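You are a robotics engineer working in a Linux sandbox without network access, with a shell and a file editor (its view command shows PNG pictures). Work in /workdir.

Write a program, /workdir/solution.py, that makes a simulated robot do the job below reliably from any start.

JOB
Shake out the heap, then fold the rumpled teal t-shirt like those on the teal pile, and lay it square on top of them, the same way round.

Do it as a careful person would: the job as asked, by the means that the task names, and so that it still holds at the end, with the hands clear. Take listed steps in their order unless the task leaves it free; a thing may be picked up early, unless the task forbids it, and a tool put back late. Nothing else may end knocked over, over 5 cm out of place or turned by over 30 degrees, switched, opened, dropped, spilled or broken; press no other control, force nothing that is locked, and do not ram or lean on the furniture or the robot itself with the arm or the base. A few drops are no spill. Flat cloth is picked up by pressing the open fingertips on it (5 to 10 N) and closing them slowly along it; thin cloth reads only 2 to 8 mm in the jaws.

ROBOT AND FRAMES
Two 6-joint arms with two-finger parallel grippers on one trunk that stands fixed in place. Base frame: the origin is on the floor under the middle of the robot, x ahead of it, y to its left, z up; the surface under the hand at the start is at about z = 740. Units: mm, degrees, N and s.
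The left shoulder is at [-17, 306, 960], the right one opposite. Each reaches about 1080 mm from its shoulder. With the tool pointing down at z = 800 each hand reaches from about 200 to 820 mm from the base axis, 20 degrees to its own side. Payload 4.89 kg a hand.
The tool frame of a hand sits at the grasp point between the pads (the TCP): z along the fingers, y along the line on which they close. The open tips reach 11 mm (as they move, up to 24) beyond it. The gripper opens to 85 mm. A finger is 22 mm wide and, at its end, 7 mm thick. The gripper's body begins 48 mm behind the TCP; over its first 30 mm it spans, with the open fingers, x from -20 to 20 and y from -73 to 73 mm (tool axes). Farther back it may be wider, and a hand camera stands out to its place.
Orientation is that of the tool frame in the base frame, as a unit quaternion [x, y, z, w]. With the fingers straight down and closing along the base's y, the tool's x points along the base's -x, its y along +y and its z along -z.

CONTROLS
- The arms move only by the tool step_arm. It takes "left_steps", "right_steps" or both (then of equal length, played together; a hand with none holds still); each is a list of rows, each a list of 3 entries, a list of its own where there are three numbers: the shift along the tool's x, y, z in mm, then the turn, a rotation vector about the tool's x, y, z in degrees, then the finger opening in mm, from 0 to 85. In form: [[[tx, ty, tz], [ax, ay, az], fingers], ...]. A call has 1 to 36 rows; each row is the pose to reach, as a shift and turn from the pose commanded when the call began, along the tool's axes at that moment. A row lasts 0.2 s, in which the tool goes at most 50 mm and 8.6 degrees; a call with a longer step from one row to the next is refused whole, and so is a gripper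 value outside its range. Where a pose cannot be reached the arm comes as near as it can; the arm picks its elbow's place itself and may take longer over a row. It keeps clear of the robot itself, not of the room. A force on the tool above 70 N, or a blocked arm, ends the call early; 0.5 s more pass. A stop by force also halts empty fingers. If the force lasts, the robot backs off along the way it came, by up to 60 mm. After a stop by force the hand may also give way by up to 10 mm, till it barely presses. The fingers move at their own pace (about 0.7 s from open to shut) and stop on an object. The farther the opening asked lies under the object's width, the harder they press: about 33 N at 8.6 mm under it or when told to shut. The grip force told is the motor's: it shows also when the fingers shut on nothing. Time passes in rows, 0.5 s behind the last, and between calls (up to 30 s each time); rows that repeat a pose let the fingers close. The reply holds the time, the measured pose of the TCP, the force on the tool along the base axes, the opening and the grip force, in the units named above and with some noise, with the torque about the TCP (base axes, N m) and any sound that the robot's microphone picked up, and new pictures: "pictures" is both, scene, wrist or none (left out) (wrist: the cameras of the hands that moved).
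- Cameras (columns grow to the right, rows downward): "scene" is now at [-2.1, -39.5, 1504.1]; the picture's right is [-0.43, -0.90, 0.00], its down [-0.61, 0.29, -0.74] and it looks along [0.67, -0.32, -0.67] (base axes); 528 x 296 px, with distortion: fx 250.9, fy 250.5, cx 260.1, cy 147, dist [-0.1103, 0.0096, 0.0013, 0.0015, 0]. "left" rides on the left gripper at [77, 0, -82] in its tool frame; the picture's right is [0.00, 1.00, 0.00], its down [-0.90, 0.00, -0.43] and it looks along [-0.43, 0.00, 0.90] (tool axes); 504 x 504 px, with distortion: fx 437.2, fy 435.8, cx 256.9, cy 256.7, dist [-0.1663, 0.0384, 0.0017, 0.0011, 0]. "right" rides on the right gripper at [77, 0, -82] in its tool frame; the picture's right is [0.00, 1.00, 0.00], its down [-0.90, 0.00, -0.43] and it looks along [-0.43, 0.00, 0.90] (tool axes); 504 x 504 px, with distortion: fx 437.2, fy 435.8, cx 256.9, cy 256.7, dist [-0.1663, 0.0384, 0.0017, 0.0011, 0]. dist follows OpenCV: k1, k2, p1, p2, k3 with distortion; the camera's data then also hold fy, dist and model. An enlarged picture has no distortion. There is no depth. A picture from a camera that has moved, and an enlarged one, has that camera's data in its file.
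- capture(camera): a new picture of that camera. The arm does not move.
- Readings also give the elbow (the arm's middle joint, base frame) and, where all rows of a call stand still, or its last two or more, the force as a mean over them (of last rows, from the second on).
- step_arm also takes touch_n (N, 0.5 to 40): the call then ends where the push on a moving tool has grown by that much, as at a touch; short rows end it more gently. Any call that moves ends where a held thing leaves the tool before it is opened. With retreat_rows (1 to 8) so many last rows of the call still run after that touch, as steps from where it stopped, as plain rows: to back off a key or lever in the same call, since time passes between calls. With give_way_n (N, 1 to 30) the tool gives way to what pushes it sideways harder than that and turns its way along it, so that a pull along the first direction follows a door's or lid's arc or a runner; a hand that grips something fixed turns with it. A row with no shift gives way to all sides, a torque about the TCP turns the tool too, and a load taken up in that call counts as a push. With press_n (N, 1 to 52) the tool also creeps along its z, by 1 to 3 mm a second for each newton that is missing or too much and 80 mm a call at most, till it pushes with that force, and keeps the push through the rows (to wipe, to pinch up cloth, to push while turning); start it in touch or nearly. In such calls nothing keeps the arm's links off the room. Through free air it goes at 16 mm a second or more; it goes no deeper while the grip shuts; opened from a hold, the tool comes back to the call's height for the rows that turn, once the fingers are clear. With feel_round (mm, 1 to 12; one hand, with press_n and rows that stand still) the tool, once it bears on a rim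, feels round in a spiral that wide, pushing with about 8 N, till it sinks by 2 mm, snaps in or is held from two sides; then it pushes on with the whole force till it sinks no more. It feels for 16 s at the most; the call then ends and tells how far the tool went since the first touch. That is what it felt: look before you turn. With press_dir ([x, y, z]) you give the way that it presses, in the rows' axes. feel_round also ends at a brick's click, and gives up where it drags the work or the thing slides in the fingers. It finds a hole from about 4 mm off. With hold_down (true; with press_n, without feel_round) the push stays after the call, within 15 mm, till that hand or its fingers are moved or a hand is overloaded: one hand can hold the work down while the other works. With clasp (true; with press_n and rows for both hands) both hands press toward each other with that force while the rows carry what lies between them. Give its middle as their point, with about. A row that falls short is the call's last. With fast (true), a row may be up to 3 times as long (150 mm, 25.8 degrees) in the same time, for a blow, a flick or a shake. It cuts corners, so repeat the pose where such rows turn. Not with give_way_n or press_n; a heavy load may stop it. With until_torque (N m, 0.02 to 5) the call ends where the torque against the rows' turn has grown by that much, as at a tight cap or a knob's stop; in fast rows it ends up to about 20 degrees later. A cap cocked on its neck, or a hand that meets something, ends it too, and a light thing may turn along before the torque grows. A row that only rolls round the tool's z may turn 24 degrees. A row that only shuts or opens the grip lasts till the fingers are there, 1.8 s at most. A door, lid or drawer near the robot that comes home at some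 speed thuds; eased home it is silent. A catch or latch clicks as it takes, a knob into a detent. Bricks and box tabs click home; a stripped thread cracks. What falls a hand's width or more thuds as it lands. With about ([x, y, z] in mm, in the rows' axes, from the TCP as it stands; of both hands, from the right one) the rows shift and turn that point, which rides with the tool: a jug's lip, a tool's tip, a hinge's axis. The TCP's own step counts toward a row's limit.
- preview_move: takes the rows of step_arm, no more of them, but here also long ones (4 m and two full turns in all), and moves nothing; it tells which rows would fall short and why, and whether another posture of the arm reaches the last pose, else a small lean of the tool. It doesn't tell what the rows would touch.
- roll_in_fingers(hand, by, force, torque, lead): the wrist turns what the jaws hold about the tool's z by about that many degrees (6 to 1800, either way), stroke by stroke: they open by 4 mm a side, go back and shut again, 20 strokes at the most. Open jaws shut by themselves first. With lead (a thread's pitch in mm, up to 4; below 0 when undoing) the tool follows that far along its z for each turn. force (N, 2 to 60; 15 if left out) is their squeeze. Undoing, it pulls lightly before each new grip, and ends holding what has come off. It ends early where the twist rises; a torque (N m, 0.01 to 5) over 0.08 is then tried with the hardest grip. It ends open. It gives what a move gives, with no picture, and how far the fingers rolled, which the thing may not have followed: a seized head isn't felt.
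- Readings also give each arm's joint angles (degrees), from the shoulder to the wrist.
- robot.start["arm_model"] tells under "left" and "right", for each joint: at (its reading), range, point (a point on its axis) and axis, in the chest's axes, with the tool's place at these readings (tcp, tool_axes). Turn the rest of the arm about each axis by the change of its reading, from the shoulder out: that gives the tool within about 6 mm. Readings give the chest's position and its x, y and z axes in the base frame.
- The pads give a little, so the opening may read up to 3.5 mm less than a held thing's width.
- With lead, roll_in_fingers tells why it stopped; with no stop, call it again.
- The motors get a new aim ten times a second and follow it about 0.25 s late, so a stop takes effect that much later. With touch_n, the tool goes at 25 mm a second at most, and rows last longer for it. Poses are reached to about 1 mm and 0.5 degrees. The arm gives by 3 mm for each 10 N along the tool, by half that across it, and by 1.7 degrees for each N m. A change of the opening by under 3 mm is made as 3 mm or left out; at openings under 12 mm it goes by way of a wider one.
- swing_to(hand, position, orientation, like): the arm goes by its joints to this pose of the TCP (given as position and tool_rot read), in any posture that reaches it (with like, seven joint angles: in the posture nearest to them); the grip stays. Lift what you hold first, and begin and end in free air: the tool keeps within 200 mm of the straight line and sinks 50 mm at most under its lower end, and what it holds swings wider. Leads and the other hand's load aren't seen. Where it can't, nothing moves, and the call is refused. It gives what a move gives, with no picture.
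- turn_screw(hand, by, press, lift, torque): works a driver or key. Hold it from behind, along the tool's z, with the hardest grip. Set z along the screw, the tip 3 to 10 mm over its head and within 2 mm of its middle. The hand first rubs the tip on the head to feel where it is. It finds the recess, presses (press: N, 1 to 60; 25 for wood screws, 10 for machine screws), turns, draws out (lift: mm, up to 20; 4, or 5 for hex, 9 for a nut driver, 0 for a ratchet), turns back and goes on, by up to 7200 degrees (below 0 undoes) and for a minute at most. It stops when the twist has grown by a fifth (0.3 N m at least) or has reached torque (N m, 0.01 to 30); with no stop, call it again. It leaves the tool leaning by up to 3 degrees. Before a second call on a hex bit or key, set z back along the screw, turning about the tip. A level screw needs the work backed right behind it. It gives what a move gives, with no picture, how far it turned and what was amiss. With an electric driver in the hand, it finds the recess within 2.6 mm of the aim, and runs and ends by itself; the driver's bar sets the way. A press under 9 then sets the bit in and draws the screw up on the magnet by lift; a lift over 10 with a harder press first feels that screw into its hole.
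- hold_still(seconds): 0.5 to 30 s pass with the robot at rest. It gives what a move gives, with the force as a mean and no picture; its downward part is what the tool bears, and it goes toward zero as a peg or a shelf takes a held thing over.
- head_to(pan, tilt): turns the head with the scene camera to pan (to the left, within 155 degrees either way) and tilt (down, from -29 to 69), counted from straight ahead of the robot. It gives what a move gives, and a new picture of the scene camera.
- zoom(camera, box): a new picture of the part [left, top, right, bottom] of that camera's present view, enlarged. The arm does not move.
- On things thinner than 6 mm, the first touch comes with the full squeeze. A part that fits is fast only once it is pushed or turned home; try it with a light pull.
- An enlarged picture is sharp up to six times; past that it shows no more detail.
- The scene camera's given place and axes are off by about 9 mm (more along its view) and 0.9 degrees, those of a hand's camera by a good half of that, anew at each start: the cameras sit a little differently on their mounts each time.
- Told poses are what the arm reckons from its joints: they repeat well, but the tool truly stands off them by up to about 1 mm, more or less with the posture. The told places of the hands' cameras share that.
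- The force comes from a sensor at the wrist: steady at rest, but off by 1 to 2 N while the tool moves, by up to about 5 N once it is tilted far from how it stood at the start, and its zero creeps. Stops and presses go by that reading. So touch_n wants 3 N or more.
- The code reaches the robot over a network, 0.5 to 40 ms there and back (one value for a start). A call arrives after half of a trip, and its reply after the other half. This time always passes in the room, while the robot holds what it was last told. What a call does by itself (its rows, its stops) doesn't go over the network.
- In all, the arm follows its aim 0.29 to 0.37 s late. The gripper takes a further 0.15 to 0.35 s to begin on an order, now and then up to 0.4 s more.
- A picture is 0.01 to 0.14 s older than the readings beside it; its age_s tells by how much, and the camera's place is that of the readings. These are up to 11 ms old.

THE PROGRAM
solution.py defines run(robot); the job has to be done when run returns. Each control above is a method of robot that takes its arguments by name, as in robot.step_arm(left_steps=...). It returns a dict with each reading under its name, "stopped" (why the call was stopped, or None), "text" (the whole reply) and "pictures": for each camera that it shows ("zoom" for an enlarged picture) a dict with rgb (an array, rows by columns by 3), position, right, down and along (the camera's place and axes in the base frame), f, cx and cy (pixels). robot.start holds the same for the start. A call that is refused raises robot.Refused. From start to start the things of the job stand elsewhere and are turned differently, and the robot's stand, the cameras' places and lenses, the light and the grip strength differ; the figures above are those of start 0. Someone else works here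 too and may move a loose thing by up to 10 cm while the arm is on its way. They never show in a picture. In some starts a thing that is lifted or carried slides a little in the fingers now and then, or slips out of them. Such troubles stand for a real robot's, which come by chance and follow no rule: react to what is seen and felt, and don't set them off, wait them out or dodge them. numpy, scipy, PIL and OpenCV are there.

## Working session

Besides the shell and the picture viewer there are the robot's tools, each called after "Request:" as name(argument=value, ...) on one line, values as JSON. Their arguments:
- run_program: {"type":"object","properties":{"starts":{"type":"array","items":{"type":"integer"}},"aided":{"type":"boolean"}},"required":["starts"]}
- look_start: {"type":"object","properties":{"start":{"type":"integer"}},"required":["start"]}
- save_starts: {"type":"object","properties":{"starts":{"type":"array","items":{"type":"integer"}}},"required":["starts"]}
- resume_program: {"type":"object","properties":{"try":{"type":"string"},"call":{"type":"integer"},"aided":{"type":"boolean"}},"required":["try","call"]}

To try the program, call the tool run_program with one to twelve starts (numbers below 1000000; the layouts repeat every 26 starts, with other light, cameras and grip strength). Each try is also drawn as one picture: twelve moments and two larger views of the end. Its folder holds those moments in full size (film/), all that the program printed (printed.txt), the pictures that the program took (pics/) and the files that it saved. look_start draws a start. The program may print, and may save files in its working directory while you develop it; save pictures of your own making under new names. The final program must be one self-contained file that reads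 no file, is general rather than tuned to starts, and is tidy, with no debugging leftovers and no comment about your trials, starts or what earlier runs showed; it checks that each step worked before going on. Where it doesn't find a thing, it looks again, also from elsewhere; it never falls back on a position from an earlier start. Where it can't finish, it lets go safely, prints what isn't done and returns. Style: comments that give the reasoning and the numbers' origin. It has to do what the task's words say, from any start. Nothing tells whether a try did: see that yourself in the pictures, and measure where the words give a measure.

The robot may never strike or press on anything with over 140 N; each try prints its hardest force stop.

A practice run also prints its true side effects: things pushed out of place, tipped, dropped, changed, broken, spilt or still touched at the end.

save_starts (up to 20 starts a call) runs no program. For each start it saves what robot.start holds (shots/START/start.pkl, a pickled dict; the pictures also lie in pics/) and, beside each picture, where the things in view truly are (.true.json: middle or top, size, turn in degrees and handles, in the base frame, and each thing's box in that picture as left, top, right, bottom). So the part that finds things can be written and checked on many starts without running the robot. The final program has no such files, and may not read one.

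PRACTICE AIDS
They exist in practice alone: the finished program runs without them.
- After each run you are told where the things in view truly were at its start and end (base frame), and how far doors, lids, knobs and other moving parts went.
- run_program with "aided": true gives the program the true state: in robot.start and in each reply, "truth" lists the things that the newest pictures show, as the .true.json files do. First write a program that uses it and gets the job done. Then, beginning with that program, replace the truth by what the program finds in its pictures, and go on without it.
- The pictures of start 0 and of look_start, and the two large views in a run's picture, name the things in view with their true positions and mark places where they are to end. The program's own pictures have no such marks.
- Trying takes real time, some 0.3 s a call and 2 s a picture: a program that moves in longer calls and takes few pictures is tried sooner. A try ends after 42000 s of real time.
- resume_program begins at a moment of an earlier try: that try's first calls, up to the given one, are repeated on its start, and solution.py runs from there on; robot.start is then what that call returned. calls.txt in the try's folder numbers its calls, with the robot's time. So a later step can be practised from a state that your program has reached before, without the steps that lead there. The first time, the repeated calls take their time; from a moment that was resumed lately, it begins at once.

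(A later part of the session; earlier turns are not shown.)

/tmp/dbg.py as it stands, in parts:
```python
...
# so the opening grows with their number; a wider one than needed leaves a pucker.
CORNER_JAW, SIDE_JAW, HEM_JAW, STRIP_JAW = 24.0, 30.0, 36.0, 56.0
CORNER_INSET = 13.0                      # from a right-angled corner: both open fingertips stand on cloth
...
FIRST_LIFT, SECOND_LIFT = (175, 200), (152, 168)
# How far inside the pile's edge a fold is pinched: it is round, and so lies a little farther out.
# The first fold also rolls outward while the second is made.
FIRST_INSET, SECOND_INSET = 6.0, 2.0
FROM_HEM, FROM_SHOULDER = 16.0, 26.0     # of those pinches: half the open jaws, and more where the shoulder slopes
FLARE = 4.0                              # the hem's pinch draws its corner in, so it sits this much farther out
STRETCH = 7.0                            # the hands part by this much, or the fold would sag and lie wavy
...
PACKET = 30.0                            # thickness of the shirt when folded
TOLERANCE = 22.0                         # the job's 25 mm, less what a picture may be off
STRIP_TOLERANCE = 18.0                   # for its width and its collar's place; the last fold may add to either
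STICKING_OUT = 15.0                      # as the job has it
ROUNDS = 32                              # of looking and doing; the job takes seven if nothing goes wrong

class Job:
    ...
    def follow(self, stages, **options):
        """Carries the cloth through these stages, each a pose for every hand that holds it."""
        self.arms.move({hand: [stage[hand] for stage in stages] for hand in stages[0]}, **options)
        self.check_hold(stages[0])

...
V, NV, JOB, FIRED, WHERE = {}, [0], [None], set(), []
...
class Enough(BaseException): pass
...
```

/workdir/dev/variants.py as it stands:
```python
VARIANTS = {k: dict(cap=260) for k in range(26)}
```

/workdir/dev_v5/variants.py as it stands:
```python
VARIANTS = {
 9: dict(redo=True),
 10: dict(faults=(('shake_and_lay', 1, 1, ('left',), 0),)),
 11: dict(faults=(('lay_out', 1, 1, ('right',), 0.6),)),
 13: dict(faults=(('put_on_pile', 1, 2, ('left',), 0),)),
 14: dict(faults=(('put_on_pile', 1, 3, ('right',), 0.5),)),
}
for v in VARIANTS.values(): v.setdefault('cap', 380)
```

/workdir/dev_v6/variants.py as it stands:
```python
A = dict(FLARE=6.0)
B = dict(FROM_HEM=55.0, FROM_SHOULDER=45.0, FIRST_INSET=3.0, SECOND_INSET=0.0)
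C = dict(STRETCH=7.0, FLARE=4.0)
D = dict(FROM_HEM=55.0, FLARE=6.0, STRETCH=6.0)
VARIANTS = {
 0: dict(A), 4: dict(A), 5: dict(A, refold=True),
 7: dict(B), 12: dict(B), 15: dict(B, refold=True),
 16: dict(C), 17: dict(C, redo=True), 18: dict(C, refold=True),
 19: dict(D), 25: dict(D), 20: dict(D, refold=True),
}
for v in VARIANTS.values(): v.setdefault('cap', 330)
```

```bash
cd /workdir && sed -n 330,620p dev/p3_job.py; cat dev/p4_run.py
```

```text
        self.stand_clear(free)
        if keep:
            self.trail(keep[0])
            self.stand_clear()

    # ---- shaking out

    def misses(self, corner):
        return sum(np.linalg.norm(corner['place'] - place) < 25 for place in self.missed)

    def choose_corners(self, shape):
        """Two sharp corners that the hands reach, or None: toward the aims, else on opposite sides.

        Sharp ones are cuffs or hem corners rather than the round ends of folds.
        """
        def worth(pair):                 # in mm
            a, b = (corner['place'] for corner in pair)
            flaws = sum(4 * max(0, corner['tip'] - 124) + 60 * self.misses(corner) for corner in pair)
            if self.aims is None:
                return np.linalg.norm(a - b) + abs(wrap(pair[0]['inward'] - pair[1]['inward'])) / 2 - flaws
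            return -2 * min(np.linalg.norm(np.subtract(way, self.aims), axis=1).sum() for way in ((a, b), (b, a))) - flaws

        corners = shape.corners(130 if self.aims is None else 150)       # a corner that was let go may have curled
        pairs = [(a, b) for a in corners for b in corners
                 if a['place'][1] >= b['place'][1] and np.linalg.norm(a['place'] - b['place']) > 130 and uncrossed(a['place'], b['place'])]
        for pair in sorted(pairs, key=worth, reverse=True)[:3]:
            if all(map(self.corner_pose, HANDS, pair)):
                return dict(zip(HANDS, pair))
        return None

    def draw_out(self, shape):
        """Where two hands find no hold, one takes the sharpest corner and draws the shirt out along the lane."""
        for corner in sorted(shape.corners(175), key=lambda corner: corner['angle'] + 30 * self.misses(corner)):
            hand = 'left' if corner['place'][1] > 0 else 'right'
            if self.corner_pose(hand, corner):
                self.stand_clear()
                self.take_corners({hand: corner})
                self.trail(hand)
                return self.find_shirt()
        raise Setback('no corner of the shirt is in reach')

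    def shake_and_lay(self, span, way):
        """Two quick beats at the shaking place, then down onto the table by that way."""
        x, z = SHAKE_AT
        beats = [self.pair(x + dx, z + dz, span, 90) for dx, dz in ((0, 0), (-55, 35), (45, -35), (-55, 35), (45, -35), (0, 0), (0, 0))]
        self.arms.play({hand: [beat[hand] for beat in beats] for hand in HANDS}, fast=True)
        self.check_hold(HANDS)
        self.shaken, self.laid_out, self.near_pile = True, False, False
        self.follow([self.pair(x, z, span, 90) for x, z in way])
        self.let_go(HANDS, CORNER_JAW)
        return self.survey([way[-1][0] - 190, self.lane])

    def shake_out(self, shape):
        """Lifts the shirt by two corners, pulls it taut between them, shakes it and lays it down."""
        arms, corners = self.arms, self.choose_corners(shape)
        if not corners:
            return self.draw_out(shape)
        self.take_corners(corners)
        span = min(arms.span(), CUFF_SPAN)
        # Up and a little toward the lane, which eases the left arm at the end of its reach.
        rise = {hand: pose.but(xy=pose.tip[:2] + 75 * unit(bearing([400, self.lane] - pose.tip[:2])), z=TABLE + 130) for hand, pose in arms.pose.items()}
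        self.follow([rise, self.pair(*SHAKE_AT, span, 90)])
        for _ in range(3):               # apart till the cloth pulls; a fold that slips open can feel like that too
            self.follow([self.pair(*SHAKE_AT, CUFF_SPAN + 30, 90)], stride=10, touch_n=3)
            if not arms.reply['stopped'] or arms.reply['right_ft_force'][1] - arms.reply['left_ft_force'][1] > 3:
                break
        span = arms.span() - (14 if arms.reply['stopped'] else 0)        # a stop comes 0.25 s late, at 50 mm a second
        shape = self.shake_and_lay(span, LAY_AWAY)
        # What hangs lowest is always a cuff or a hem corner. Should another shake be needed, it takes
        # that and the corner that hung lowest before; so the corners change, and no twist builds up.
        keep = min(HANDS, key=lambda hand: corners[hand]['place'][0])
        self.aims = self.pair(*LAY_AWAY[-1], span)[keep].tip[:2], HUNG_LOWEST
        return shape

    def shake_by_collar(self, shape, frame):
        """Undoes a fold that has gone wrong: just beside the collar the hands hold no flap."""
        w = COLLAR_TIPS / 2 + 4
        self.take(shape, {hand: self.pinch_pose(hand, frame.at(-24, SIDE[hand] * w), [bearing(frame.along) - 90 * SIDE[hand]], CORNER_JAW)
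                          for hand in HANDS}, 5, firm=True)
        span = self.arms.span()
        self.follow([self.pair(*SHAKE_AT, span, 90)])
        shape = self.shake_and_lay(span, LAY_BY_COLLAR)
        self.aims = CUFFS_ASIDE
        return shape

    def lay_out(self, shape, hem):
        """Lifts the shirt by its hem and lays it down toward the robot, face up."""
        ends = np.array([corner['place'] for corner in hem])
        frame = Frame(ends.mean(axis=0), leftward(ends[1] - ends[0]))
        # The face comes up if the left hand takes the corner that is left when the face is seen.
        if len(shape.print) > 1000:
            facing = 1
        elif frame.of(shape.outline)[:, 0].max() > SHIRT_LENGTH - 40:
            facing = -1
        else:                            # the collar may lie over the print: no telling yet
            facing = 1 if abs(bearing(frame.along)) < 90 else -1
        w = np.linalg.norm(ends[1] - ends[0]) / 2 - HEM_JAW              # a pinch at the very corner tucks it in
        spots = {hand: frame.at(17, facing * SIDE[hand] * w) for hand in HANDS}
        if not uncrossed(*spots.values()):
            # Shaken by the hem corner and the cuff of its nearer side, the shirt comes to lie across.
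            side = -np.sign(frame.across[0])
            self.aims = frame.at(0, side * SHIRT_WIDTH / 2), frame.at((ARMPIT + SHIRT_LENGTH) / 2, side * CUFF_SPAN / 2)
            return self.shake_out(shape)
        self.take(shape, {hand: self.pinch_pose(hand, xy, [bearing(facing * frame.along)], HEM_JAW) for hand, xy in spots.items()}, 3)
        self.follow([self.pair(x, z, self.arms.span()) for x, z in LAY_TOWARD])
        self.let_go(HANDS, HEM_JAW)
        self.laid_out = True
        return self.survey([500, self.lane])

    # ---- folding

    def fold_side(self, shirt, side):
        """Turns one side under: the hands take the line of the fold at the hem and at the shoulder."""
        frame, first = shirt.frame, shirt.reach[-side] > OPEN_SIDE
        w = side * (self.pile.width / 2 - (FIRST_INSET if first else SECOND_INSET))
        near, far = HANDS[::side]        # each arm keeps to its own side of the other
        spots = {near: frame.at(shirt.end(-1, w) + FROM_HEM, w + side * FLARE), far: frame.at(shirt.end(1, w) - FROM_SHOULDER, w)}
        self.take(shirt.shape, {hand: self.pinch_pose(hand, xy, [bearing(frame.along)], SIDE_JAW) for hand, xy in spots.items()}, 3)
        start = dict(self.arms.pose)
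        inward, (across, up) = -side * frame.across, FIRST_LIFT if first else SECOND_LIFT
        apart = {near: -STRETCH / 2 * frame.along, far: STRETCH / 2 * frame.along}

        def at(way, height):
            return {hand: reaching(hand, pose.but(xy=pose.tip[:2] + apart[hand] + way * across * inward, z=TABLE + max(height * up, 7)))
                    for hand, pose in start.items()}

        # Inward as much as up, so that the rest of the shirt is not pulled along.
        self.follow([at(0.5, 0.5), at(1, 1)], stride=40)
        # Down till the sleeve touches, then back at a slope that lays it flat.
        self.follow([at(0.97, 0.77), at(0.45, 0.35), at(0, 0)], stride=25)
        self.sweep_off({hand: pose.but(jaw=20) for hand, pose in at(-35 / across, 0).items()})
        return self.survey(frame.at(shirt.length / 2, 15 * side * first), 6 if first else 10)

    def on_pile_at(self, s, height, spread, toe=LEAST_TOE_IN, jaw=0.0):
        """Both hands side by side over the pile, their cameras outward, their fingers pointing inward by toe."""
        frame = self.pile.frame
        # Within 250 mm of the right arm's first axis the left camera meets that shoulder; a degree of lean gains 2.3 mm.
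        lean = np.clip((275 - np.linalg.norm(frame.at(s, 0) - SHOULDER['right'][:2])) / 2.3, 0, 34)
        z = self.pile_top + height + jaw / 2 * np.sin(np.radians(lean))  # one finger then hangs lower
        return {hand: reaching(hand, Pose([*frame.at(s, SIDE[hand] * spread), z], bearing(frame.along) - 90 * SIDE[hand],
                                          -SIDE[hand] * toe * frame.across - lean * frame.along, jaw)) for hand in HANDS}

    def put_on_pile(self, strip):
        """Makes the last fold in the air and draws the shirt onto the pile, fold first."""
        try:                             # someone may have moved the pile meanwhile
            self.pile = self.measure_pile([self.look_down_on_pile()], self.pile.frame.origin)
        except Setback:
            self.find_pile()
        frame, length = strip.frame, self.pile.length
        poses = {hand: Pose([*frame.at(strip.length / 2 - length, SIDE[hand] * STRIP_SPREAD), TABLE], bearing(frame.along) - 90 * SIDE[hand], jaw=STRIP_JAW)
                 for hand in HANDS}
        self.arms.move({hand: pose.but(xy=pose.tip[:2] + 40 * SIDE[hand] * frame.across, z=TABLE + 200) for hand, pose in poses.items()})
        self.take(strip.shape, poses, 8, firm=True)
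        start = dict(self.arms.pose)
        spread, hang = self.arms.span() / 2, length - STRIP_JAW / 2      # the pinch has gathered the rest
        # Up and toward the collar, which stays where it is while the hem half swings in under.
        lifted = {hand: pose.but(xy=pose.tip[:2] + 0.7 * hang * frame.along, z=TABLE + hang, lean=-SIDE[hand] * TOE_IN * frame.across)
                  for hand, pose in start.items()}
        self.follow([lifted, {hand: pose.raised(25) for hand, pose in lifted.items()}])
        self.near_pile = True
        end = length / 2 - hang - 3      # the rounded fold ends short of where it is let go
        stages = [self.on_pile_at(end + way * hang, height * hang, spread, TOE_IN) for way, height in DRAW]
        self.follow(stages[:1])
        self.follow(stages[1:] + [self.on_pile_at(end, PACKET, spread)], stride=30)
        self.on_pile = True
        self.sweep_off(self.on_pile_at(end - 25, PACKET, spread, jaw=30))

    # ---- checking the result

    def look_at_stack(self):
        """The outline of the pile with the shirt on it, whose edges are some 8 mm under the shirt's top."""
        found = shapes([self.look_down_on_pile()], around(self.pile.frame.origin, 220), self.pile_top + PACKET - 8)
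        if not found:
            raise Setback('the pile is not in view')
        return min(found, key=lambda shape: np.linalg.norm(shape.middle - self.pile.frame.origin))

    def excess(self, stack):
        """How far the stack stands out beyond the pile: rows (fold, right) and (collar, left)."""
        now, then = self.pile.frame.of(stack.outline), self.pile.frame.of(self.pile.shape.outline)
        return np.array([then.min(axis=0) - now.min(axis=0), now.max(axis=0) - then.max(axis=0)])

    def square_up(self, stack):
        """Nudges in the shoulders, which widen in the air. A push of over 25 mm would raise a crease."""
        p = self.pile.frame.of(stack.outline)
        stages = [{}, {}, {}, {}, {}, {}]
        for hand in HANDS:
            s, w = p[np.argmax(SIDE[hand] * p[:, 1])] * [1, SIDE[hand]]
            # The fingers are 22 mm wide; most of a push springs back.
            push = np.clip(2.5 * (w - self.pile.width / 2 - 4), -5, 25)
            for stage, (beside, height) in zip(stages, ((35, 150), (35, 14), (15, 14), (11 - push, 14), (35, 14), (35, 150))):
                stage[hand] = self.on_pile_at(np.clip(s, -40, 65), height, w + beside, 20, 30)[hand]
        self.arms.move({hand: [stage[hand] for stage in stages] for hand in HANDS})

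    def inspect(self):
        """Squares the shirt up if it needs that; returns what is still amiss, or None."""
        stack = self.look_at_stack()
        sides = self.excess(stack)[:, 1]
        if max(sides.sum() - 4, sides.max()) > 13 and sides.max() < 32:  # a nudge gains some 8 mm
            self.square_up(stack)
            stack = self.look_at_stack()
        excess, frame = self.excess(stack), self.pile.frame
        if not stack.whole or np.abs(excess).max() > TOLERANCE:
            return 'the shirt lies off the edges of the pile'
        if np.abs(excess.sum(axis=0)).max() > TOLERANCE:
            return 'the shirt is not the size of the others'
        if Oblong(stack, frame.along).overhang > STICKING_OUT:
            return 'something sticks out'
        if abs(frame.of(collar_of(stack, frame))[1]) > TOLERANCE or len(stack.print) < 1000:
            return 'the collar does not show in the middle'
        return None

    def take_off_pile(self):
        """Takes the shirt by its fold back to the lane, and lays it there as it lay on the pile."""
        length = self.pile.length
        s = STRIP_JAW / 2 - length / 2 + 8           # both fingertips over the pile's top, where they can't grip it
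        self.arms.move(self.on_pile_at(s, 150, STRIP_SPREAD + 40, jaw=STRIP_JAW))
        self.on_pile = False
        self.pinch(self.on_pile_at(s, 0, STRIP_SPREAD, jaw=STRIP_JAW - 10), PACKET, least=0.5, firm=False)
        span = self.arms.span()
        self.follow([self.on_pile_at(s + 0.6 * length, length + 20, span / 2)]
                    + [self.pair(x, z, span, 90) for x, z in ((650, length + 40), (650, length - 40), (440, 40), (420, PACKET - 6))])
        self.let_go(HANDS, 40)
        self.near_pile = False
        return self.survey([510, self.lane], 15)

    # ---- the whole job

    def choose_step(self, shape):
        """The step that the shirt needs next, and what that step works from."""
        if not self.shaken:
            return self.shake_out, shape

        def fresh(step, times):          # a step that has not helped so many times in a row makes way for another
            return self.tried[-times:] != [step.__name__] * times

        shirt = Spread(shape)
        # Beyond these bounds a hand would not reach the hem or the far shoulder, or a sleeve would meet the pile.
        if self.laid_out and shirt.straight and 240 < shirt.frame.origin[0] < 340 and abs(shape.middle[1] - self.lane) < 70:
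            strip = Oblong(shape, shirt.frame.along)
            flaw = max(abs(strip.width - self.pile.width), abs(strip.frame.of(shirt.frame.at(shirt.length, 0))[1]))
            if flaw < STRIP_TOLERANCE and strip.overhang < STICKING_OUT and fresh(self.put_on_pile, 3):
                return self.put_on_pile, strip
            # A flap narrower than the jaws' opening can't be turned under.
            if sum(shirt.reach.values()) > self.pile.width + SIDE_JAW and fresh(self.fold_side, 4):
                return self.fold_side, shirt, max((1, -1), key=lambda side: min(shirt.reach[side], OPEN_SIDE))
        hem, collar = find_hem(shape), find_collar(shape)
        if hem and fresh(self.lay_out, 3):
            return self.lay_out, shape, hem
        if collar and 'shake_by_collar' not in self.tried[-3:]:
            return self.shake_by_collar, shape, collar
        return (self.shake_out if fresh(self.shake_out, 5) else self.draw_out), shape

    def do(self):
        """Returns None when the job is done, else what is amiss."""
        shape, amiss, redone = None, 'the shirt is not folded', 0
        for _ in range(ROUNDS):
            try:
                if self.pile is None:
                    self.calibrate_hands()
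                    self.find_pile()
                elif not self.on_pile:
                    step, *arguments = self.choose_step(shape or self.find_shirt())
                    self.tried.append(step.__name__)
                    shape = step(*arguments)
                else:
                    amiss = self.inspect()
                    if amiss is None or redone == 2:
                        break
                    print('Again, since %s.' % amiss)
                    redone, amiss = redone + 1, 'the shirt is not on the pile'
                    shape = self.take_off_pile()
            except (Setback, self.robot.Refused) as setback:
                print('Setback: %s.' % setback)
                shape = None
                self.settle()
        self.settle()
        return amiss

    def settle(self):
        """Gets the hands empty and clear, whatever has happened."""
        for gently in (True, True, False):
            try:
                return self.put_down(gently)
            except (Setback, self.robot.Refused) as setback:
                print('Setback while letting go: %s.' % setback)


def run(robot):
    amiss = Job(robot).do()
    print('Not done: %s.' % amiss if amiss else 'The shirt lies folded on the pile.')
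```

```bash
cd /workdir && cat dev/p9_debug.py; cat dev/build.sh dev/final.sh; cat dev/judge.py dev/widen.py
```

```text
# ================= practice layer (not in the final program)
import time, pickle, traceback
T0 = time.time()
V, NV, JOB, FIRED, WHERE = {}, [0], [None], set(), []
np.set_printoptions(precision=1, suppress=True, linewidth=200)
class Enough(BaseException): pass
def note(*a):
    print(*[round(float(x), 1) if isinstance(x, (float, np.floating)) else x for x in a])
def state(job, tag):
    r = job.arms.reply
    print('[%s] real %d t %.0f' % (tag, time.time() - T0, r['t']), *['%s z%.1f F%.1f o%.1f g%.0f' % (h[0].upper(), r[h + '_position'][2], r[h + '_ft_force'][2], r[h + '_opening'], r[h + '_grasp_force']) for h in HANDS])
def truth(job, r=None):
    for t in (r or job.arms.reply).get('truth', []):
        if t['name'] == 'teal t-shirt':
            print('    truth', {k: (np.array(v, int).tolist() if k in ('own_corners', 'corners', 'neck', 'centre') else v) for k, v in t.items() if k not in ('name', 'box')})
def piles(job, r=None, tag=''):
    print('    piles', tag, [(t['centre'], t.get('yaw')) for t in (r or job.arms.reply).get('truth', []) if t['name'] != 'teal t-shirt'])
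def debug_view(job, shape, xy, z=None, half=(270, 290)):
    NV[0] += 1
    cams = [job.hand_camera(h) for h in HANDS if h in job.arms.reply['pictures']]
    xs = np.arange(xy[0] + half[0], xy[0] - half[0], -1.); ys = np.arange(xy[1] + half[1], xy[1] - half[1], -1.)
    Y, X = np.meshgrid(ys, xs); G = np.dstack([X, Y, np.full_like(X, z or TABLE + 3)])
    im = np.zeros(G.shape, np.uint8); best = np.zeros(X.shape)
    for c in cams:
        u, v = c.pixels(G); st = 1 / np.linalg.norm(G - c.place, axis=2)
        use = (u > 0) & (u < 503) & (v > 0) & (v < c.rows) & (st > best)
        im[use] = cv2.remap(c.rgb, u, v, cv2.INTER_LINEAR)[use]; best[use] = st[use]
    im = cv2.convertScaleAbs(im[:, :, ::-1], alpha=1.4)
    if shape is not None:
        for p in shape.outline[::4]:
            cv2.circle(im, (int(round(ys[0] - p[1])), int(round(xs[0] - p[0]))), 0, (0, 255, 255))
        pickle.dump((shape.outline, shape.print, shape.whole, shape.cut), open('shape%02d.pkl' % NV[0], 'wb'))
    if z and z > 770:
        for p in job.pile.shape.outline[::4]:
            cv2.circle(im, (int(round(ys[0] - p[1])), int(round(xs[0] - p[0]))), 0, (0, 0, 255))
    cv2.imwrite('top%02d.png' % NV[0], im)
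def debug_scene(job, p=None, R=100):
    NV[0] += 1
    if p is None:
        p = np.mean([job.arms.pose[h].tip for h in HANDS], axis=0); p[2] = max(760, p[2] - 100)
    c = Camera(dict(position=[-4, 0, 1492], right=[0, -1, 0], down=[-.766, 0, -.643], along=[.643, 0, -.766], f=251, cx=260, cy=147, rgb=np.zeros((296, 528, 3)), dist=[-.11, .01, 0, 0, 0]))
    u, v = [float(x) for x in c.pixels(np.asarray(p, float))]
    H = int(R * .7); u = np.clip(u, R, 528 - R); v = np.clip(v, H, 296 - H)
    r = job.robot.zoom(camera='scene', box=[int(u - R), int(v - H), int(u + R), int(v + H)])
    cv2.imwrite('side%02d.png' % NV[0], r['pictures']['zoom']['rgb'][:, :, ::-1])
    return r
def wrap_method(name, before=None, after=None):
    inner = getattr(Job, name)
    def outer(job, *a, **k):
        if job.arms.reply['t'] > V.get('cap', 420) and name != 'put_down': raise Enough()
        WHERE.append([name, 0])
        try:
            if before: before(job, *a, **k)
            r = inner(job, *a, **k)
            if after:
                r2 = after(job, r, *a, **k)
                if r2 is not None: r = r2
            return r
        finally:
            WHERE.pop()
    outer.__name__ = name
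    setattr(Job, name, outer)
def after_survey(job, shape, xy, z=3):
    debug_view(job, shape, (shape.outline.min(0) + shape.outline.max(0)) / 2, TABLE + z); state(job, 'survey %d' % NV[0]); truth(job)
    sp = Spread(shape)
    if hasattr(sp, 'reach'):
        q = sp.frame.of(shape.outline)
        prof = lambda sd: np.array([(sd * q[np.abs(q[:, 0] - s) < 4, 1]).max() if (np.abs(q[:, 0] - s) < 4).any() else 0 for s in (20, 100, 200, 270, 330, 375)]).round()
        note('    spread', sp.straight, sp.length, sp.frame.origin, bearing(sp.frame.along), 'L', prof(1), 'R', prof(-1), 'hem', bool(find_hem(shape)))
    else: note('    not spread; hem', bool(find_hem(shape)), 'area', shape.area)
def after_stack(job, shape):
    debug_view(job, shape, job.pile.frame.origin, job.pile_top + PACKET - 8, (170, 150)); state(job, 'stack %d' % NV[0]); truth(job); piles(job)
    note('    excess', job.excess(shape).ravel(), 'overhang', Oblong(shape, job.pile.frame.along).overhang, 'collar', job.pile.frame.of(collar_of(shape, job.pile.frame)), 'print', len(shape.print))
def after_pile(job, pile, *a):
    note('pile', pile.frame.origin, bearing(pile.frame.along), pile.width, pile.length, 'top', job.pile_top, 'print', len(pile.shape.print)); piles(job)
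def before_follow(job, stages, **k):
    owner = [w for w in WHERE[:-1] if w[0] in STEPS][-1]; owner[1] += 1
    COUNT[owner[0]] = COUNT.get(owner[0], 0) + (owner[1] == 1)
    key = (owner[0], COUNT[owner[0]], owner[1])
    for fault in V.get('faults', ()):
        if fault[:3] == key and fault not in FIRED:
            FIRED.add(fault); hands, part = fault[3:]
            n = int(len(stages) * part)
            if n: job.arms.move({h: [s[h] for s in stages[:n]] for h in stages[0]})
            del stages[:n]
            print('FAULT', fault)
            job.arms.move({h: [job.arms.pose[h].but(jaw=j) for j in (30, 30, 30, 30, 30, 0, 0, 0, 0)] for h in hands})
            state(job, 'fault'); debug_scene(job, R=130)
            job.check_hold(HANDS)
def after_follow(job, r, stages, **k):
    owner = [w for w in WHERE[:-1] if w[0] in STEPS][-1]
    if owner[0] == 'put_on_pile' and owner[1] >= 2 and V.get('watch', True):
        piles(job, debug_scene(job), 'follow %d' % owner[1])
def after_inspect(job, r):
    note('inspect', r)
    if V.get('redo') and 'redo' not in FIRED:
        FIRED.add('redo'); return 'of a test'
def after_shift(shape, cam, xy, z, hide, reach=20, inner=shift_of):
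    r = inner(shape, cam, xy, z, hide, reach); note('    shift', xy.round(), r[0], 100 * r[1]); return r
shift_of = after_shift
COUNT = {}
STEPS = ('shake_out', 'shake_and_lay', 'draw_out', 'trail', 'shake_by_collar', 'lay_out', 'fold_side', 'put_on_pile', 'take_off_pile', 'square_up', 'find_shirt', 'put_down')
for name in STEPS:
    wrap_method(name, before=lambda job, *a, name=name: note('>>', name, 't', job.arms.reply['t'], *[x for x in a if isinstance(x, int)]))
wrap_method('survey', after=after_survey)
wrap_method('look_at_stack', after=after_stack)
wrap_method('measure_pile', after=after_pile)
wrap_method('pinch', after=lambda job, r, *a, **k: state(job, 'pinched'))
wrap_method('follow', before_follow, after_follow)
wrap_method('inspect', after=after_inspect)
wrap_method('find_shirt', after=lambda job, shape: debug_view(job, shape, shape.middle))
def after_choose(job, r, shape):
    if V.get('refold') and r[0].__name__ == 'put_on_pile' and 'refold' not in FIRED:
        FIRED.add('refold'); collar = find_collar(shape); print('REFOLD', bool(collar))
        if collar: return job.shake_by_collar, shape, collar
wrap_method('choose_step', after=after_choose)
def layout_of(robot):
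    for t in robot.start.get('truth', []):
        if t['name'] == 'teal t-shirt':
            return int(np.argmin(np.linalg.norm(np.array(HEAPS) - t['centre'][:2], axis=1)))
def run(robot):
    k = layout_of(robot); V.update(VARIANTS.get(k, {})); print('layout', k, V)
    globals().update({a: b for a, b in V.items() if a.isupper()})
    job = Job(robot)
    try:
        print('RESULT', job.do())
        debug_scene(job, [*job.pile.frame.origin, 800], 60)
    except (Exception, Enough):
        print(traceback.format_exc()[-700:], job.arms.reply['text'][:600])
    state(job, 'end')
    for _ in range(40): print(' ' * 100)
cd /workdir; cat dev/p1_vision.py dev/p2_motion.py dev/p3_job.py dev/p8_starts.py dev/variants.py dev/p9_debug.py > ${1:-solution.py}
cd /workdir; cat dev/p1_vision.py dev/p2_motion.py dev/p3_job.py dev/p4_run.py > ${1:-solution.py}
import sys,re,json,ast,glob,pickle,numpy as np,cv2
exec(open('/workdir/dev/p1_vision.py').read())
np.set_printoptions(precision=0,suppress=True,linewidth=200)
def load(q):
    x=pickle.load(open(q,'rb')); return Shape(*x[:3],np.zeros(len(x[0]),bool))
for d in sys.argv[1:]:
    k=int(d.rstrip('/').split('start')[1]); L=open(d+'/printed.txt').read().split('\n')
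    T=json.load(open(f'/workdir/shots/{k%26}/pics/000_scene.true.json'))['things'][1]
    f=Frame(T['centre'][:2],unit(T['yaw']+90))
    tr=[ast.literal_eval(l.split('truth',1)[1].strip()) for i,l in enumerate(L) if l.startswith('    truth')]
    if not tr: continue
    t=tr[-1]; c=f.of(np.array(t['corners'])[:,:2]); 
    if np.abs(c).max()>250: print(k,'not on pile'); continue
    g=lambda a,b:c[np.argmax(a*c[:,0]+b*c[:,1])]
    FL,FR,NL,NR=g(1,1),g(1,-1),g(-1,1),g(-1,-1)
    sh=[load(q) for q in sorted(glob.glob(d+'/shape*.pkl'))]; o=sh[-1].outline; p=f.of(o)
    prof=[np.ptp(p[np.abs(p[:,0]-s)<3,1]) for s in (-90,-45,0,45,75)]
    r=cv2.minAreaRect(o.astype(np.float32))[1]
    so=[x for x in sh if x.middle[1]>-100][-1]; ob=Oblong(so,np.array([1.,0])); q=ob.frame.of(so.outline)
    sp=[np.ptp(q[np.abs(q[:,0]-s)<3,1]) for s in (-195,-110,-10,60,120,170)]
    sn=[ob.frame.of(x['neck'][:2])[1] for x in tr if x['centre'][1]>-100][-1]
    print('%2d'%k,'FL',FL,'FR',FR,'NL',NL,'NR',NR,'w %.0f/%.0f'%(FL[1]-FR[1],NL[1]-NR[1]),'neck',f.of(t['neck'][:2]),'top %d'%t['top_z'],'| strip',np.array(sp),'neck %.0f collar %.0f print %.0f'%(sn,ob.frame.of(collar_of(so,ob.frame))[1],ob.frame.of(so.print)[:,1].mean()),'| stack',np.array(prof),np.array(sorted(r)),'%.2f'%(cv2.contourArea(o.astype(np.float32))/np.prod(r)))
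import sys,glob,pickle,re,json
exec(open('/workdir/dev/p1_vision.py').read())
np.set_printoptions(precision=0,suppress=True,linewidth=220)
def load(q):
    x=pickle.load(open(q,'rb')); return Shape(*x[:3],np.zeros(len(x[0]),bool))
for d in sys.argv[1:]:
    k=int(d.rstrip('/').split('start')[1]); L=[l for l in open(d+'/printed.txt').read().split('\n') if l.strip()]
    T=json.load(open(f'/workdir/shots/{k%26}/pics/000_scene.true.json'))['things'][1]
    f=Frame(T['centre'][:2],unit(T['yaw']+90)); last=None; put=False; pin=''
    for l in L:
        m=re.match(r'\[(survey|stack) (\d+)\]',l)
        if l.startswith('>> put_on_pile'): put=True
        if l.startswith('[pinched]'): pin=' '.join(re.findall(r'o[\d.]+ g\d+',l))
        if m and m.group(1)=='survey': last=int(m.group(2)); put=False
        if m and m.group(1)=='stack' and put:
            put=False; so=load(d+'/shape%02d.pkl'%last); st=load(d+'/shape%02d.pkl'%int(m.group(2)))
            ob=Oblong(so,np.array([1.,0])); q=ob.frame.of(so.outline); p=f.of(st.outline)
            sp=[np.ptp(q[np.abs(q[:,0]-s)<3,1]) for s in (-195,-10,120,170)]
            far=p[p[:,0]>20]; near=p[p[:,0]<-70]
            c=ob.frame.of(collar_of(so,ob.frame))[1]; c2=f.of(collar_of(st,f))[1]; top=q[q[:,0]>110]
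            print('%s %3d yaw %3d strip'%(d[5:8],k,T['yaw']+90),np.array(sp),'sh L/R from collar %3.0f %3.0f'%(top[:,1].max()-c,c-top[:,1].min()),'-> %3.0f %3.0f'%(far[:,1].max()-c2,c2-far[:,1].min()),'collar %3.0f->%3.0f'%(c,c2),'edges L %3.0f R %3.0f'%(far[:,1].max(),-far[:,1].min()),'far %3.0f near %3.0f'%(np.ptp(far[:,1]),np.ptp(near[:,1])),pin)
```

```bash
cd /workdir && python3 dev/widen.py runs/021_*; python3 dev/judge.py runs/021_* | cut -c1-230; cat dev/sheet.py; ls runs/021_start104 runs/021_start104/* | head -80
```

```text
021 104 yaw   5 strip [187. 184. 189. 187.] sh L/R from collar  95  96 -> 101 113 collar  -1->-15 edges L  86 R 128 far 214 near 179 o7.7 g13 o7.0 g12
021 108 yaw   0 strip [198. 182. 180. 177.] sh L/R from collar  91  90 ->  87  90 collar  -1->  0 edges L  87 R  90 far 177 near 177 o7.7 g28 o6.1 g26
021 111 yaw  -6 strip [190. 191. 189. 188.] sh L/R from collar 101  89 -> 123 102 collar  -7-> -4 edges L 119 R 106 far 225 near 189 o3.8 g29 o4.9 g29
021 112 yaw -14 strip [192. 187. 186. 178.] sh L/R from collar  96  90 -> 104 100 collar  -6->-12 edges L  93 R 112 far 204 near 194 o6.3 g17 o7.3 g25
021 113 yaw  -8 strip [190. 187. 184. 184.] sh L/R from collar  98  89 -> 100  89 collar  -6->-13 edges L  87 R 102 far 189 near 183 o7.2 g18 o7.2 g15
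021 114 yaw   6 strip [187. 190. 193. 191.] sh L/R from collar  98  96 -> 103  98 collar  -1-> -6 edges L  97 R 104 far 201 near 181 o7.3 g21 o6.6 g24
021 116 yaw -22 strip [188. 181. 182. 185.] sh L/R from collar  93  92 ->  98  93 collar  -3-> -6 edges L  91 R  99 far 191 near 176 o6.8 g23 o7.5 g20
021 117 yaw   2 strip [193. 172. 171. 174.] sh L/R from collar  85  90 ->  98 106 collar  -1->  2 edges L 100 R 104 far 204 near 175 o6.8 g33 o6.8 g25
021 121 yaw -14 strip [207. 190. 189. 185.] sh L/R from collar 101  91 -> 103  93 collar  -6->-11 edges L  93 R 104 far 196 near 188 o7.3 g20 o8.0 g19
021 123 yaw  -5 strip [197. 187. 184. 181.] sh L/R from collar  91  93 ->  94  96 collar   1-> -2 edges L  92 R  98 far 190 near 180 o6.8 g19 o6.8 g21
021 126 yaw  18 strip [211. 191. 189. 189.] sh L/R from collar  97  94 -> 117  95 collar  -1->-13 edges L 104 R 108 far 212 near 193 o6.8 g14 o7.1 g17
021 129 yaw  17 strip [194. 193. 199. 203.] sh L/R from collar 112  94 -> 120  98 collar  -9-> -9 edges L 111 R 107 far 218 near 190 o6.7 g27 o7.2 g23
104 not on pile
108 FL [93. 86.] FR [ 95. -83.] NL [-105.   89.] NR [-107.  -87.] w 169/176 neck [97.  0.] top 827 | strip [198. 192. 182. 179. 180. 177.] neck -2 collar -1 print 5 | stack [172. 174. 174. 177. 175.] [177. 225.] 0.93
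111 not on pile
112 FL [94. 76.] FR [  96. -100.] NL [-100.   98.] NR [-112.  -97.] w 176/195 neck [ 98. -13.] top 824 | strip [192. 189. 187. 183. 186. 178.] neck -8 collar -6 print -2 | stack [191. 190. 198. 198. 194.] [200. 227.] 0.90
113 FL [92. 84.] FR [  95. -102.] NL [-98.  92.] NR [-103.  -89.] w 185/181 neck [102. -12.] top 824 | strip [190. 187. 187. 181. 184. 184.] neck -6 collar -6 print -5 | stack [179. 181. 184. 187. 188.] [188. 225.] 0.91
114 FL [ 83. 100.] FR [ 99. -93.] NL [-109.   85.] NR [-106.  -91.] w 193/176 neck [99. -5.] top 822 | strip [187. 190. 190. 190. 193. 191.] neck -5 collar -1 print 2 | stack [180. 187. 192. 196. 201.] [201. 229.] 0.89
116 FL [91. 90.] FR [ 92. -93.] NL [-108.   84.] NR [-108.  -86.] w 183/169 neck [95. -7.] top 823 | strip [188. 187. 181. 180. 182. 185.] neck -6 collar -3 print 5 | stack [174. 178. 183. 188. 191.] [191. 224.] 0.90
117 FL [88. 92.] FR [ 98. -85.] NL [-110.   80.] NR [-114.  -82.] w 177/162 neck [99.  3.] top 823 | strip [193. 176. 172. 168. 171. 174.] neck -1 collar -1 print 2 | stack [168. 180. 190. 201. 183.] [202. 228.] 0.86
121 FL [79. 96.] FR [ 92. -91.] NL [-108.   90.] NR [-110.  -90.] w 187/180 neck [ 97. -11.] top 822 | strip [207. 198. 190. 186. 189. 185.] neck -8 collar -6 print 1 | stack [186. 186. 190. 196. 194.] [197. 228.] 0.90
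123 FL [93. 89.] FR [ 97. -88.] NL [-117.   81.] NR [-109.  -90.] w 177/171 neck [98. -0.] top 824 | strip [197. 192. 187. 181. 184. 181.] neck -0 collar 1 print -2 | stack [175. 183. 189. 190. 185.] [190. 232.] 0.91
126 FL [92. 83.] FR [  92. -100.] NL [-115.   88.] NR [-108.  -92.] w 183/180 neck [ 96. -11.] top 825 | strip [211. 204. 191. 187. 189. 189.] neck -0 collar -1 print -4 | stack [190. 195. 201. 201. 195.] [205. 227.] 0.90
129 not on pile
import sys,cv2,numpy as np
# sheet.py out cols height files...
out,cols,h=sys.argv[1],int(sys.argv[2]),int(sys.argv[3])
ims=[]
for f in sys.argv[4:]:
    im=cv2.imread(f); im=cv2.resize(im,(int(im.shape[1]*h/im.shape[0]),h),interpolation=cv2.INTER_CUBIC if h>im.shape[0] else cv2.INTER_AREA)
    cv2.putText(im,f[5:-4].replace('start','') if f.startswith('runs') else f,(3,14),0,0.45,(0,255,255),1); ims.append(im)
rows=[np.hstack(ims[i:i+cols]) for i in range(0,len(ims),cols)]
w=max(r.shape[1] for r in rows)
cv2.imwrite(out,np.vstack([np.pad(r,((0,0),(0,w-r.shape[1]),(0,0))) for r in rows]))
runs/021_start104/calls.txt
runs/021_start104/film.png
runs/021_start104/printed.txt
runs/021_start104/shape01.pkl
runs/021_start104/shape02.pkl
runs/021_start104/shape03.pkl
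runs/021_start104/shape04.pkl
runs/021_start104/shape05.pkl
runs/021_start104/shape08.pkl
runs/021_start104/shape09.pkl
runs/021_start104/shape10.pkl
runs/021_start104/shape11.pkl
runs/021_start104/shape12.pkl
runs/021_start104/side06.png
runs/021_start104/side07.png
runs/021_start104/solution.py
runs/021_start104/top01.png
runs/021_start104/top02.png
runs/021_start104/top03.png
runs/021_start104/top04.png
runs/021_start104/top05.png
runs/021_start104/top08.png
runs/021_start104/top09.png
runs/021_start104/top10.png
runs/021_start104/top11.png
runs/021_start104/top12.png

runs/021_start104:
calls.txt
film
film.png
pics
printed.txt
shape01.pkl
shape02.pkl
shape03.pkl
shape04.pkl
shape05.pkl
shape08.pkl
shape09.pkl
shape10.pkl
shape11.pkl
shape12.pkl
side06.png
side07.png
solution.py
top01.png
top02.png
top03.png
top04.png
top05.png
top08.png
top09.png
top10.png
top11.png
top12.png

runs/021_start104/film:
00_0s.png
01_16s.png
02_36s.png
03_56s.png
04_80s.png
05_99s.png
06_111s.png
07_137s.png
08_164s.png
09_194s.png
10_232s.png
11_260s.png

runs/021_start104/pics:
000_left.json
000_left.png
000_right.json
000_right.png
000_scene.json
000_scene.png
001_left.json
001_left.png
```

```bash
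cd /workdir && python3 dev/sheet.py view/a.png 6 330 runs/021_start104/top05.png runs/021_start104/top08.png runs/021_start111/top05.png runs/021_start111/top08.png runs/021_start129/top05.png runs/021_start129/top08.png runs/021_start108/top05.png runs/021_start108/top08.png runs/021_start117/top05.png runs/021_start117/top08.png runs/021_start126/top05.png runs/021_start126/top08.png; python3 dev/sheet.py view/b.png 4 300 runs/021_start104/side06.png runs/021_start104/side07.png runs/021_start111/side06.png runs/021_start111/side07.png runs/021_start108/side06.png runs/021_start108/side07.png runs/021_start117/side06.png runs/021_start117/side07.png
```

```text
(no output)
```

View /workdir/view/a.png

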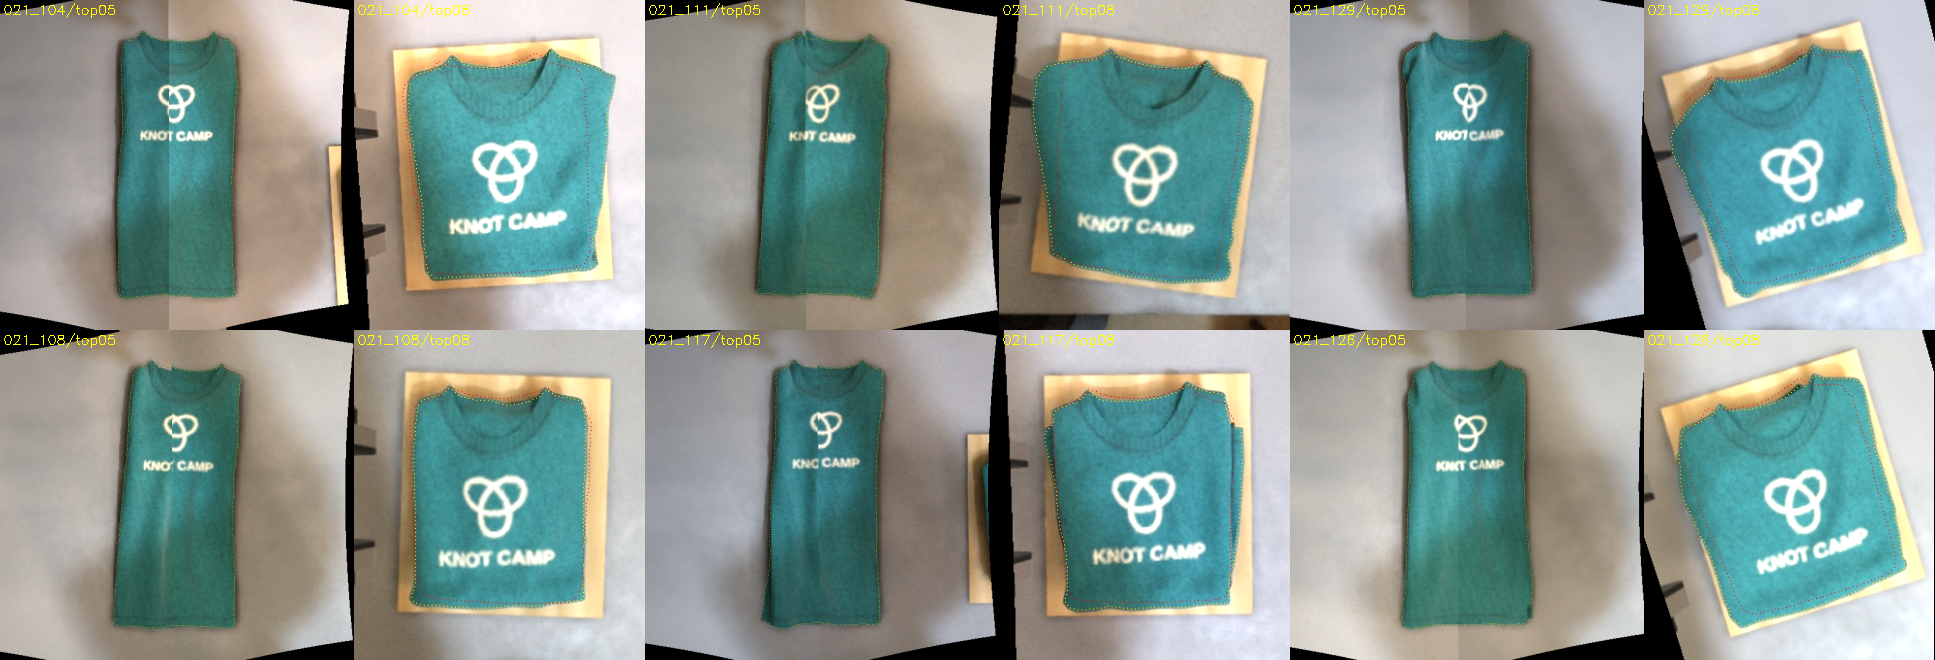

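View /workdir/view/b.png

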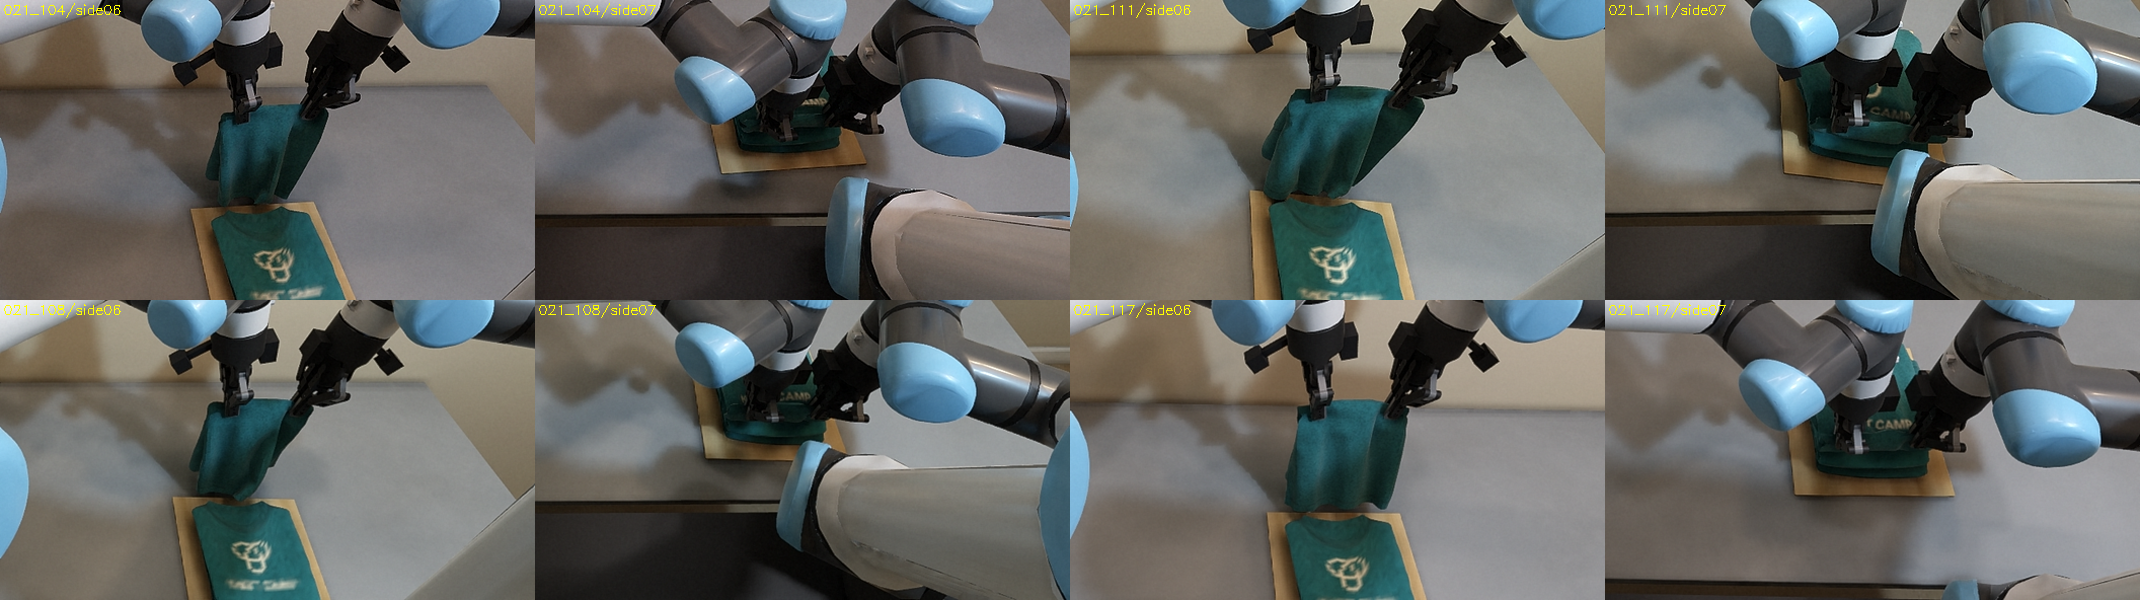

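```bash
cd /workdir && python3 - <<'EOF'
import re
p='dev/p3_job.py'; s=open(p).read()
def rep(a,b):
    global s
    assert s.count(a)==1,(a,s.count(a)); s=s.replace(a,b)
rep("CORNER_JAW, SIDE_JAW, HEM_JAW, STRIP_JAW = 24.0, 30.0, 36.0, 56.0","CORNER_JAW, SIDE_JAW, HEM_JAW, STRIP_JAW = 24.0, 30.0, 36.0, 64.0")
rep("""# How far inside the pile's edge a fold is pinched: it is round, and so lies a little farther out.
# The first fold also rolls outward while the second is made.
FIRST_INSET, SECOND_INSET = 6.0, 2.0""","""# How far inside the pile's edge a fold is pinched: it is round, and it rolls outward by some 5 mm
# whenever it leaves the table. The first fold does so once more, while the second is made.
FIRST_INSET, SECOND_INSET = 13.0, 5.0""")
rep("FLARE = 4.0 ","FLARE = 6.0 ")
rep("""TOLERANCE = 22.0                         # the job's 25 mm, less what a picture may be off
STRIP_TOLERANCE = 18.0                   # for its width and its collar's place; the last fold may add to either
STICKING_OUT = 15.0                      # as the job has it
""","""TOLERANCE, STICKING_OUT = 25.0, 15.0     # as the job has them
STRIP_TOLERANCE = 18.0                   # for its width and its collar's place; the last fold may add to either
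PILE_RIM = 3.0                           # of the pile's rounded edge, which pales against the board and is not outlined
""")
rep("        self.follow(stages[:1])\n","        self.follow(stages[:1] * 4)      # the cloth swings for about a second\n")
rep("return np.array([then.min(axis=0) - now.min(axis=0), now.max(axis=0) - then.max(axis=0)])","return np.array([then.min(axis=0) - now.min(axis=0), now.max(axis=0) - then.max(axis=0)]) - PILE_RIM")
rep("if max(sides.sum() - 4, sides.max()) > 13 and sides.max() < 32:  # a nudge gains some 8 mm","if max(sides.sum(), sides.max()) > TOLERANCE / 2 and sides.max() < TOLERANCE + 8:    # a nudge gains 8 mm at best")
open(p,'w').write(s)
p='dev/p9_debug.py'; s=open(p).read()
rep("        WHERE.append([name, 0])\n","        if name == 'take_off_pile' and V.get('noredo'): raise Enough()\n        WHERE.append([name, 0])\n")
open(p,'w').write(s)
EOF
echo "VARIANTS = {k: dict(cap=250, noredo=True) for k in range(26)}" > dev/variants.py
sh dev/build.sh /tmp/dbg.py && for k in 1 7 25; do python3 dev/mock.py /tmp/dbg.py $k 2>&1 | grep -E 'MOCK|RESULT|Trace|Error' | head -5; done; sh dev/build.sh
```

```text
RESULT None
RESULT None
RESULT None
```

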